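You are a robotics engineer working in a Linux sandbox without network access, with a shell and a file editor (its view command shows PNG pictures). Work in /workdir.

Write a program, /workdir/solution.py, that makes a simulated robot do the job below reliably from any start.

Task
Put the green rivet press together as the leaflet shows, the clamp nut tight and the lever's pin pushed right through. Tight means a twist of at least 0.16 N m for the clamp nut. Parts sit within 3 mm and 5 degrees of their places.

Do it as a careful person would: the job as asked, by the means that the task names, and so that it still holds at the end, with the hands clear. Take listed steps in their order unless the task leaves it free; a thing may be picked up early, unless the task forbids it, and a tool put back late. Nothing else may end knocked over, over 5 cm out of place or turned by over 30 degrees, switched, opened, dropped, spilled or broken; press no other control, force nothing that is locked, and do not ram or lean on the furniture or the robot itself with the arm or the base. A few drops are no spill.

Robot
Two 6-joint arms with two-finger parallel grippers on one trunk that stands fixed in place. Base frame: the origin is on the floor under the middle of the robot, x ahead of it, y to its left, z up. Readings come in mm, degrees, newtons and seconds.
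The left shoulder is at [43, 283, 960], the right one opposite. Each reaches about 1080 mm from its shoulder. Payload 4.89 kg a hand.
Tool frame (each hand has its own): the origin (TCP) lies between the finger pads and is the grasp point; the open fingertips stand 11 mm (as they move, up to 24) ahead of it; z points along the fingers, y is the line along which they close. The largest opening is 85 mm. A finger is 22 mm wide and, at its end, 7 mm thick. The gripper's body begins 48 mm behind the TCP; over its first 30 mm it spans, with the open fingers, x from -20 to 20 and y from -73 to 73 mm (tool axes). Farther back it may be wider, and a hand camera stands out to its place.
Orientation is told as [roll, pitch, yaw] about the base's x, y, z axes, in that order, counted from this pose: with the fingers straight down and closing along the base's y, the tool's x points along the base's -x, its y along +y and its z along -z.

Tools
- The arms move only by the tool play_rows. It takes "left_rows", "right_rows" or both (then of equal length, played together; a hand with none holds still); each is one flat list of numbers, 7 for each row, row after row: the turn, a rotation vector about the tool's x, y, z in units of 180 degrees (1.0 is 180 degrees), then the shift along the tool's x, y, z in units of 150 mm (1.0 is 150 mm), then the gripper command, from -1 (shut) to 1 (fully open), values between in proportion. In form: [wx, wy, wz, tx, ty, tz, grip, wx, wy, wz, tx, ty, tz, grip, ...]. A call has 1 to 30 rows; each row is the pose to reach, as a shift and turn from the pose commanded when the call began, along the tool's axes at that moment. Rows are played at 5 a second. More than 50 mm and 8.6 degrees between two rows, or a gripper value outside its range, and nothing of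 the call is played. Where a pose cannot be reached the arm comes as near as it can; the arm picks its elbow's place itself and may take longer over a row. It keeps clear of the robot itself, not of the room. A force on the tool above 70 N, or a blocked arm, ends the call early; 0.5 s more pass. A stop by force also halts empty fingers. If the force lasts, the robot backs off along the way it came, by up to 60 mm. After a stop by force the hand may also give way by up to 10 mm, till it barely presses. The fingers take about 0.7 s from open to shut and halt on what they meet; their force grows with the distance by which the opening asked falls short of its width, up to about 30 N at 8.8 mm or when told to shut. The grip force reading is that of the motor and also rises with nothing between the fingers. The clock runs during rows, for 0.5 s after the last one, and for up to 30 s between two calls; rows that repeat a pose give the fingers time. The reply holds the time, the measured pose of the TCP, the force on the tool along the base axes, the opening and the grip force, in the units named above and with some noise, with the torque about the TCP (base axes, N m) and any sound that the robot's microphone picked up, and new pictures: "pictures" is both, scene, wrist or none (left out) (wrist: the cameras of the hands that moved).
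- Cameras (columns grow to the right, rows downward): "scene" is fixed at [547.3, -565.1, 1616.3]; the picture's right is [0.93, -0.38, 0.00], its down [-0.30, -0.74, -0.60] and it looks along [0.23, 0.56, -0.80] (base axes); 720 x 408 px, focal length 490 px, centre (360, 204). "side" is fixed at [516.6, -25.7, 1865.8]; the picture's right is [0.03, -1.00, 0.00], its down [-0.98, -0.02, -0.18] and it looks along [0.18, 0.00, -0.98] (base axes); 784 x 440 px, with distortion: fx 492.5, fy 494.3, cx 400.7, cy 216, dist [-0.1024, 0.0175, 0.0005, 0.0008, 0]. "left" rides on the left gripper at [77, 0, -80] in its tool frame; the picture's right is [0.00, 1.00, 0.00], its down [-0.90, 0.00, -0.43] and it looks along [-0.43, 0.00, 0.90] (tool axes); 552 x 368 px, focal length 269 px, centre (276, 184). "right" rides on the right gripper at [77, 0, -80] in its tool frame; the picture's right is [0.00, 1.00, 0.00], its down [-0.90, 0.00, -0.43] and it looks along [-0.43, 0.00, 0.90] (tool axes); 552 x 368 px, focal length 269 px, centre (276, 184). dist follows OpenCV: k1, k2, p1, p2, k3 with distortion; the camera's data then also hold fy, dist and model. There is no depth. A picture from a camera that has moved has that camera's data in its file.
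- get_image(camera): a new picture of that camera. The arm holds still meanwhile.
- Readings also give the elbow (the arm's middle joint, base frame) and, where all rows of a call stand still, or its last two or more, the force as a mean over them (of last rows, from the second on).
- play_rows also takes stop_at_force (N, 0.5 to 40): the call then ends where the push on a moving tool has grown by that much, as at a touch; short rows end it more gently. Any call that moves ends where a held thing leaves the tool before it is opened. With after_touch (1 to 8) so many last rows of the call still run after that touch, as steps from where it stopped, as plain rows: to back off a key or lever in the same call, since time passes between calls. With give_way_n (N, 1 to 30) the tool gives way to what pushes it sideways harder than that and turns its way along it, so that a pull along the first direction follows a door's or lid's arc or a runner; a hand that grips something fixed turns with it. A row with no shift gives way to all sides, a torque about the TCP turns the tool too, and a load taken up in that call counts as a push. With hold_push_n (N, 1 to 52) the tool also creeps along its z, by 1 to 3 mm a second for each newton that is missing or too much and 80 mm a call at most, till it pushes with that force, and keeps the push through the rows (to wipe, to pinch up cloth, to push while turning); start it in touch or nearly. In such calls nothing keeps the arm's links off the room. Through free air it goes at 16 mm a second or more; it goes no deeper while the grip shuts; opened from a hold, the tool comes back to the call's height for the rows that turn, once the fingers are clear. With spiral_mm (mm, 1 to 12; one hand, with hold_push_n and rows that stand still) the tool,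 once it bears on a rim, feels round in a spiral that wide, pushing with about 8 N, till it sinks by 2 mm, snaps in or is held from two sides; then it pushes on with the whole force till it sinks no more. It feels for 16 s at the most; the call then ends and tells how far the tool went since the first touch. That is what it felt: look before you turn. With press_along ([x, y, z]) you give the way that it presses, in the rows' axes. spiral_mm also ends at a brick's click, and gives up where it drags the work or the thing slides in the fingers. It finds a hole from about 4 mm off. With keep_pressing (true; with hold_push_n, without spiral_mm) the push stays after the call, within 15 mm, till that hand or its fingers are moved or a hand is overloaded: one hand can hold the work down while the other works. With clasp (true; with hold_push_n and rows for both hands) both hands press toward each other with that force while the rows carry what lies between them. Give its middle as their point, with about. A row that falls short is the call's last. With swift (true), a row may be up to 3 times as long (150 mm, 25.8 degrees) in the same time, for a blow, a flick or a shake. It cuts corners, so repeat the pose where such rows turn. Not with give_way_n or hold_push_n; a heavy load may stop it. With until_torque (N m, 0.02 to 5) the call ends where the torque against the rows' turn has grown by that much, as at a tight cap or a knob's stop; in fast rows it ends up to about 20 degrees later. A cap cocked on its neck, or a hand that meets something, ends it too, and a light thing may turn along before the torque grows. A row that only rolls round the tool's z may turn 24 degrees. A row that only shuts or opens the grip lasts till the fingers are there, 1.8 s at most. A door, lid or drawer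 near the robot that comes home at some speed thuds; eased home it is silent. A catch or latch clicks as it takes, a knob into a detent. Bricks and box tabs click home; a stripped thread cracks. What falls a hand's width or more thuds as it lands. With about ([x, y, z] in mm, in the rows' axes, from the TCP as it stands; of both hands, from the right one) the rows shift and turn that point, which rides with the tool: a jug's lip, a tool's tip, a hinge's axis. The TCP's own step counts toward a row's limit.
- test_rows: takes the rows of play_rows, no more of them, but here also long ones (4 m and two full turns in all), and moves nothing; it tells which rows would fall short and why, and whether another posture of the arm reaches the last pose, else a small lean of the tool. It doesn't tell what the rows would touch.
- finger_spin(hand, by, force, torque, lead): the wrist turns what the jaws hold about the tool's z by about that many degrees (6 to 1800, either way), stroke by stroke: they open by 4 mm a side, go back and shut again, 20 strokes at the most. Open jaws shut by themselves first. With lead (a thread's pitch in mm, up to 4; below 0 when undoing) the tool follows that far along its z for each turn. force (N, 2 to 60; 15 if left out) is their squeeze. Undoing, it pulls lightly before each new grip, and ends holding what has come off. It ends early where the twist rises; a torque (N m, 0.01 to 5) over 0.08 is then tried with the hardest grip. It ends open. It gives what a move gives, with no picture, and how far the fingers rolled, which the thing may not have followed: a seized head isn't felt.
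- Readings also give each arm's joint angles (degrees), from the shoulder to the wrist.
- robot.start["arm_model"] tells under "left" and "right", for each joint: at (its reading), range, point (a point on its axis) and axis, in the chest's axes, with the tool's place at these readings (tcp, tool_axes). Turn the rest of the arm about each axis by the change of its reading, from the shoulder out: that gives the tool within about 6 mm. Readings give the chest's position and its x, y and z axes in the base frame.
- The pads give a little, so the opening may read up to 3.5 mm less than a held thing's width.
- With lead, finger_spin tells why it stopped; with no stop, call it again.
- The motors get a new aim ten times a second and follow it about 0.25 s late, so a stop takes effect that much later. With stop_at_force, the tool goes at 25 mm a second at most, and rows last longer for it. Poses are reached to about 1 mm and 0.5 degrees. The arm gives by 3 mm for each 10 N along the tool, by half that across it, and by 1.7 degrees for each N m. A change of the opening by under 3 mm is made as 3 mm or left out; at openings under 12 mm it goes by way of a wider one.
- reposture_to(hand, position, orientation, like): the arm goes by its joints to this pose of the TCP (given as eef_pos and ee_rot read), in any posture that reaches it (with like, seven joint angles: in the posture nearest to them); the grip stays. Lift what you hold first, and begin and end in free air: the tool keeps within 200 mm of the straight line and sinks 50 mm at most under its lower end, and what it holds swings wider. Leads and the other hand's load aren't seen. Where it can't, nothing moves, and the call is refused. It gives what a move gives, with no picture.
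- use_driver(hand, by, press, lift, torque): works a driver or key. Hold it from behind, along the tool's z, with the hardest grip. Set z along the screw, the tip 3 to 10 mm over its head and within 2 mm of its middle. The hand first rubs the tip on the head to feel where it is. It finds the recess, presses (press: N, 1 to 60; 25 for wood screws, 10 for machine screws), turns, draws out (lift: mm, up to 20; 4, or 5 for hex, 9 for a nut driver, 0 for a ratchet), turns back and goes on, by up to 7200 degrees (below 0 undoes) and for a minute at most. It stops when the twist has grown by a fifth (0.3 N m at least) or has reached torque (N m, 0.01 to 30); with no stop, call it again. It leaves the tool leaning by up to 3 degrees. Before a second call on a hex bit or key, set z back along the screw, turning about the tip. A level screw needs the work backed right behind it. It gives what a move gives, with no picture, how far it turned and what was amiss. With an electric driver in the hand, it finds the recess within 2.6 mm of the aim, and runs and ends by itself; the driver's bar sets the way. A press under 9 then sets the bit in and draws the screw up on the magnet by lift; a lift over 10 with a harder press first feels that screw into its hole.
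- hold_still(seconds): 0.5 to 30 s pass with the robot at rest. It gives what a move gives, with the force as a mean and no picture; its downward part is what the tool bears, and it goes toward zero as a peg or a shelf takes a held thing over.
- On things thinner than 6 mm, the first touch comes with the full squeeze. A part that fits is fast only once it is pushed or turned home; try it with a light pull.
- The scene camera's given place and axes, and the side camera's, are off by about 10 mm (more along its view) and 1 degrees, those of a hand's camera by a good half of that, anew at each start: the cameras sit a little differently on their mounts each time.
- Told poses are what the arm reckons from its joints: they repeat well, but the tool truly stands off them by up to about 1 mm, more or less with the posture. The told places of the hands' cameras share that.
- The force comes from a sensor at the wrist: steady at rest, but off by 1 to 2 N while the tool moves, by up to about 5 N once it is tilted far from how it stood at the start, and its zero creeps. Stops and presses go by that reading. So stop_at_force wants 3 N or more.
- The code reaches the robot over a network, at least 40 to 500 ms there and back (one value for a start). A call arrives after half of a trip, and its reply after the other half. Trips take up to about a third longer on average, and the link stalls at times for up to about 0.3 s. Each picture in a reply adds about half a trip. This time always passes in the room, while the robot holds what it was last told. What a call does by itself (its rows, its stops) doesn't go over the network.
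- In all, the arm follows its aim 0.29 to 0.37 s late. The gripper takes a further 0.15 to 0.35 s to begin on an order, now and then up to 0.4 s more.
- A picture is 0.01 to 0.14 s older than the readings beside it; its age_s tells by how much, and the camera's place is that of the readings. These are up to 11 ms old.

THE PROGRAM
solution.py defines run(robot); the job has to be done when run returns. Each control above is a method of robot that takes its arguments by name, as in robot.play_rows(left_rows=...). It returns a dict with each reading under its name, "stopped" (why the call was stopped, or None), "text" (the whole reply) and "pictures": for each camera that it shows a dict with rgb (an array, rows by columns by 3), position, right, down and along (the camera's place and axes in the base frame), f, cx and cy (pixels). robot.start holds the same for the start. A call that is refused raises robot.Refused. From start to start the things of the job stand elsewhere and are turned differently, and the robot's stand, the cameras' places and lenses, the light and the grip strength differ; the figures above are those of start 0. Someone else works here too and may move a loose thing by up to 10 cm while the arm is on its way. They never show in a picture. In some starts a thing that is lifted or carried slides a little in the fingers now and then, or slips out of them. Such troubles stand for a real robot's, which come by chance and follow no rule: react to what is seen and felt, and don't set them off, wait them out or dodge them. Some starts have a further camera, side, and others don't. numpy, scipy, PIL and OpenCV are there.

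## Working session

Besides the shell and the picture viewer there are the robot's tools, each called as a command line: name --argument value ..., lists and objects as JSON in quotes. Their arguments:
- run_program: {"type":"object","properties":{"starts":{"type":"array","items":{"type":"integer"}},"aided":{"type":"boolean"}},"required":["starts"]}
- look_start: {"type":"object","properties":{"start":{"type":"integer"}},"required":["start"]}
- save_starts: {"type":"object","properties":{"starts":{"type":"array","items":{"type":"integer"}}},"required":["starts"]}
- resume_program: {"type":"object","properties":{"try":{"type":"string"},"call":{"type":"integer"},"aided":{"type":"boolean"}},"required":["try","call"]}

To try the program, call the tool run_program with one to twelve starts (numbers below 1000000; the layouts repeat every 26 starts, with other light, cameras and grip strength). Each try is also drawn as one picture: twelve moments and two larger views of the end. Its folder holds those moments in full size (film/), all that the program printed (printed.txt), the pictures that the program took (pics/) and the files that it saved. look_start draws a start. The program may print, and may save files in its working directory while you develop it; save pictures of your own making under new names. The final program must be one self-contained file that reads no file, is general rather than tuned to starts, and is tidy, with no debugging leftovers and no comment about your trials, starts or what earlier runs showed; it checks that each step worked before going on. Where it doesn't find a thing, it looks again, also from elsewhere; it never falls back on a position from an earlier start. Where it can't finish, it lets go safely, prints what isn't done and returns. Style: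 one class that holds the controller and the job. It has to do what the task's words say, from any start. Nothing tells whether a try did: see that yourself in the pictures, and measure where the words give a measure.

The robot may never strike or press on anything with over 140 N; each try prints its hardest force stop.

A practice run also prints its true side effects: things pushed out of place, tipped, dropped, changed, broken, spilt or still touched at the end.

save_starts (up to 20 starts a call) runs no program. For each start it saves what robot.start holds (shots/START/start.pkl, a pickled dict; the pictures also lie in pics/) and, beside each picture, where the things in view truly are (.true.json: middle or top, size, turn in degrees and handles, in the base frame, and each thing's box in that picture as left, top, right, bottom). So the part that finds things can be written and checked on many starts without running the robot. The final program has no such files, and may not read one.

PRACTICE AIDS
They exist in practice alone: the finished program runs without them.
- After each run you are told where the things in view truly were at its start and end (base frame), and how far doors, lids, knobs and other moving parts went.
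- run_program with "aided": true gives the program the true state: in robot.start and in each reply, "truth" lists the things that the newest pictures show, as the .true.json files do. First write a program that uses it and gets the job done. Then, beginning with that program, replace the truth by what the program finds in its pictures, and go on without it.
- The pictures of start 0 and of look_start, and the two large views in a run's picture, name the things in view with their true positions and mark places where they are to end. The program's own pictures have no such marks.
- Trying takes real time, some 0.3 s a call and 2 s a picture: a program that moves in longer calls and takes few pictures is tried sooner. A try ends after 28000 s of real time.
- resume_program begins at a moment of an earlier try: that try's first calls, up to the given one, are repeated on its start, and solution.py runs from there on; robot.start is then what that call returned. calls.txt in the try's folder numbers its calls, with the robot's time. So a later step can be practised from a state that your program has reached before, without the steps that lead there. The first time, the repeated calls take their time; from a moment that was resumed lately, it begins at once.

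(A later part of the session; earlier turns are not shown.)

View /tmp/m104.png

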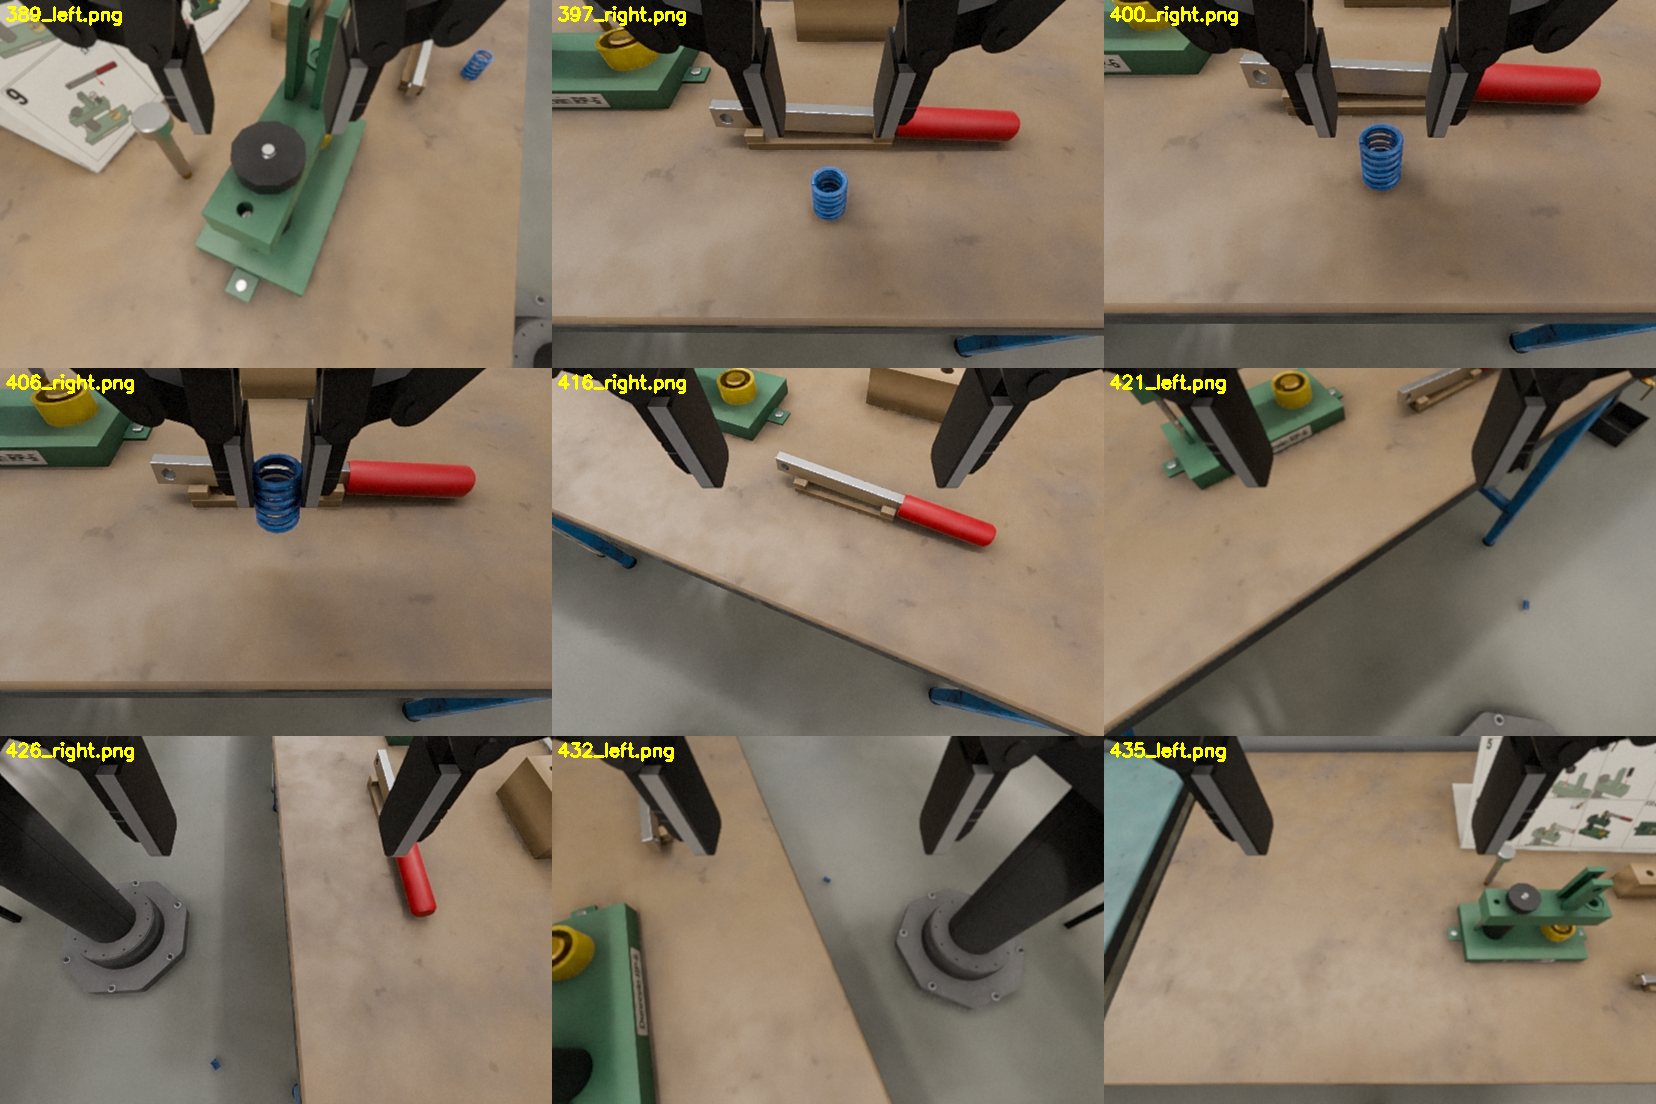

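```bash
cd /workdir; cmp solution.py runs/053_start104/solution.py && cmp solution.py runs/052_start74/solution.py && echo "same as tested"; head -24 solution.py; grep -c "^class " solution.py; grep -n -i "truth\|pickle\|open(\|debug\|trial\|todo\|imwrite\|sleep" solution.py; grep -n "print(" solution.py; awk 'length>120' solution.py | wc -l
```

```text
same as tested
"""Puts the green rivet press together with a two-armed robot.

Lengths are in mm, angles in degrees, forces in N. A pose is a 4x4 matrix.
The things are found by fitting their known shapes to the hand cameras' pictures.
"""
from collections import Counter
from contextlib import suppress
from functools import lru_cache, partial
from itertools import product, takewhile
from types import SimpleNamespace

import cv2
import numpy as np
from scipy.spatial import ConvexHull, cKDTree
from scipy.spatial.transform import Rotation


# ---------------------------------------------------------------- poses

def shift(*offset):
    pose = np.eye(4)
    pose[:3, 3] = np.ravel(offset)
    return pose

1
1616:            print(f'{title}: {trouble}')
1639:        print('Not done: ' + ', '.join(undone) if undone else 'The press is put together.')
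0
```

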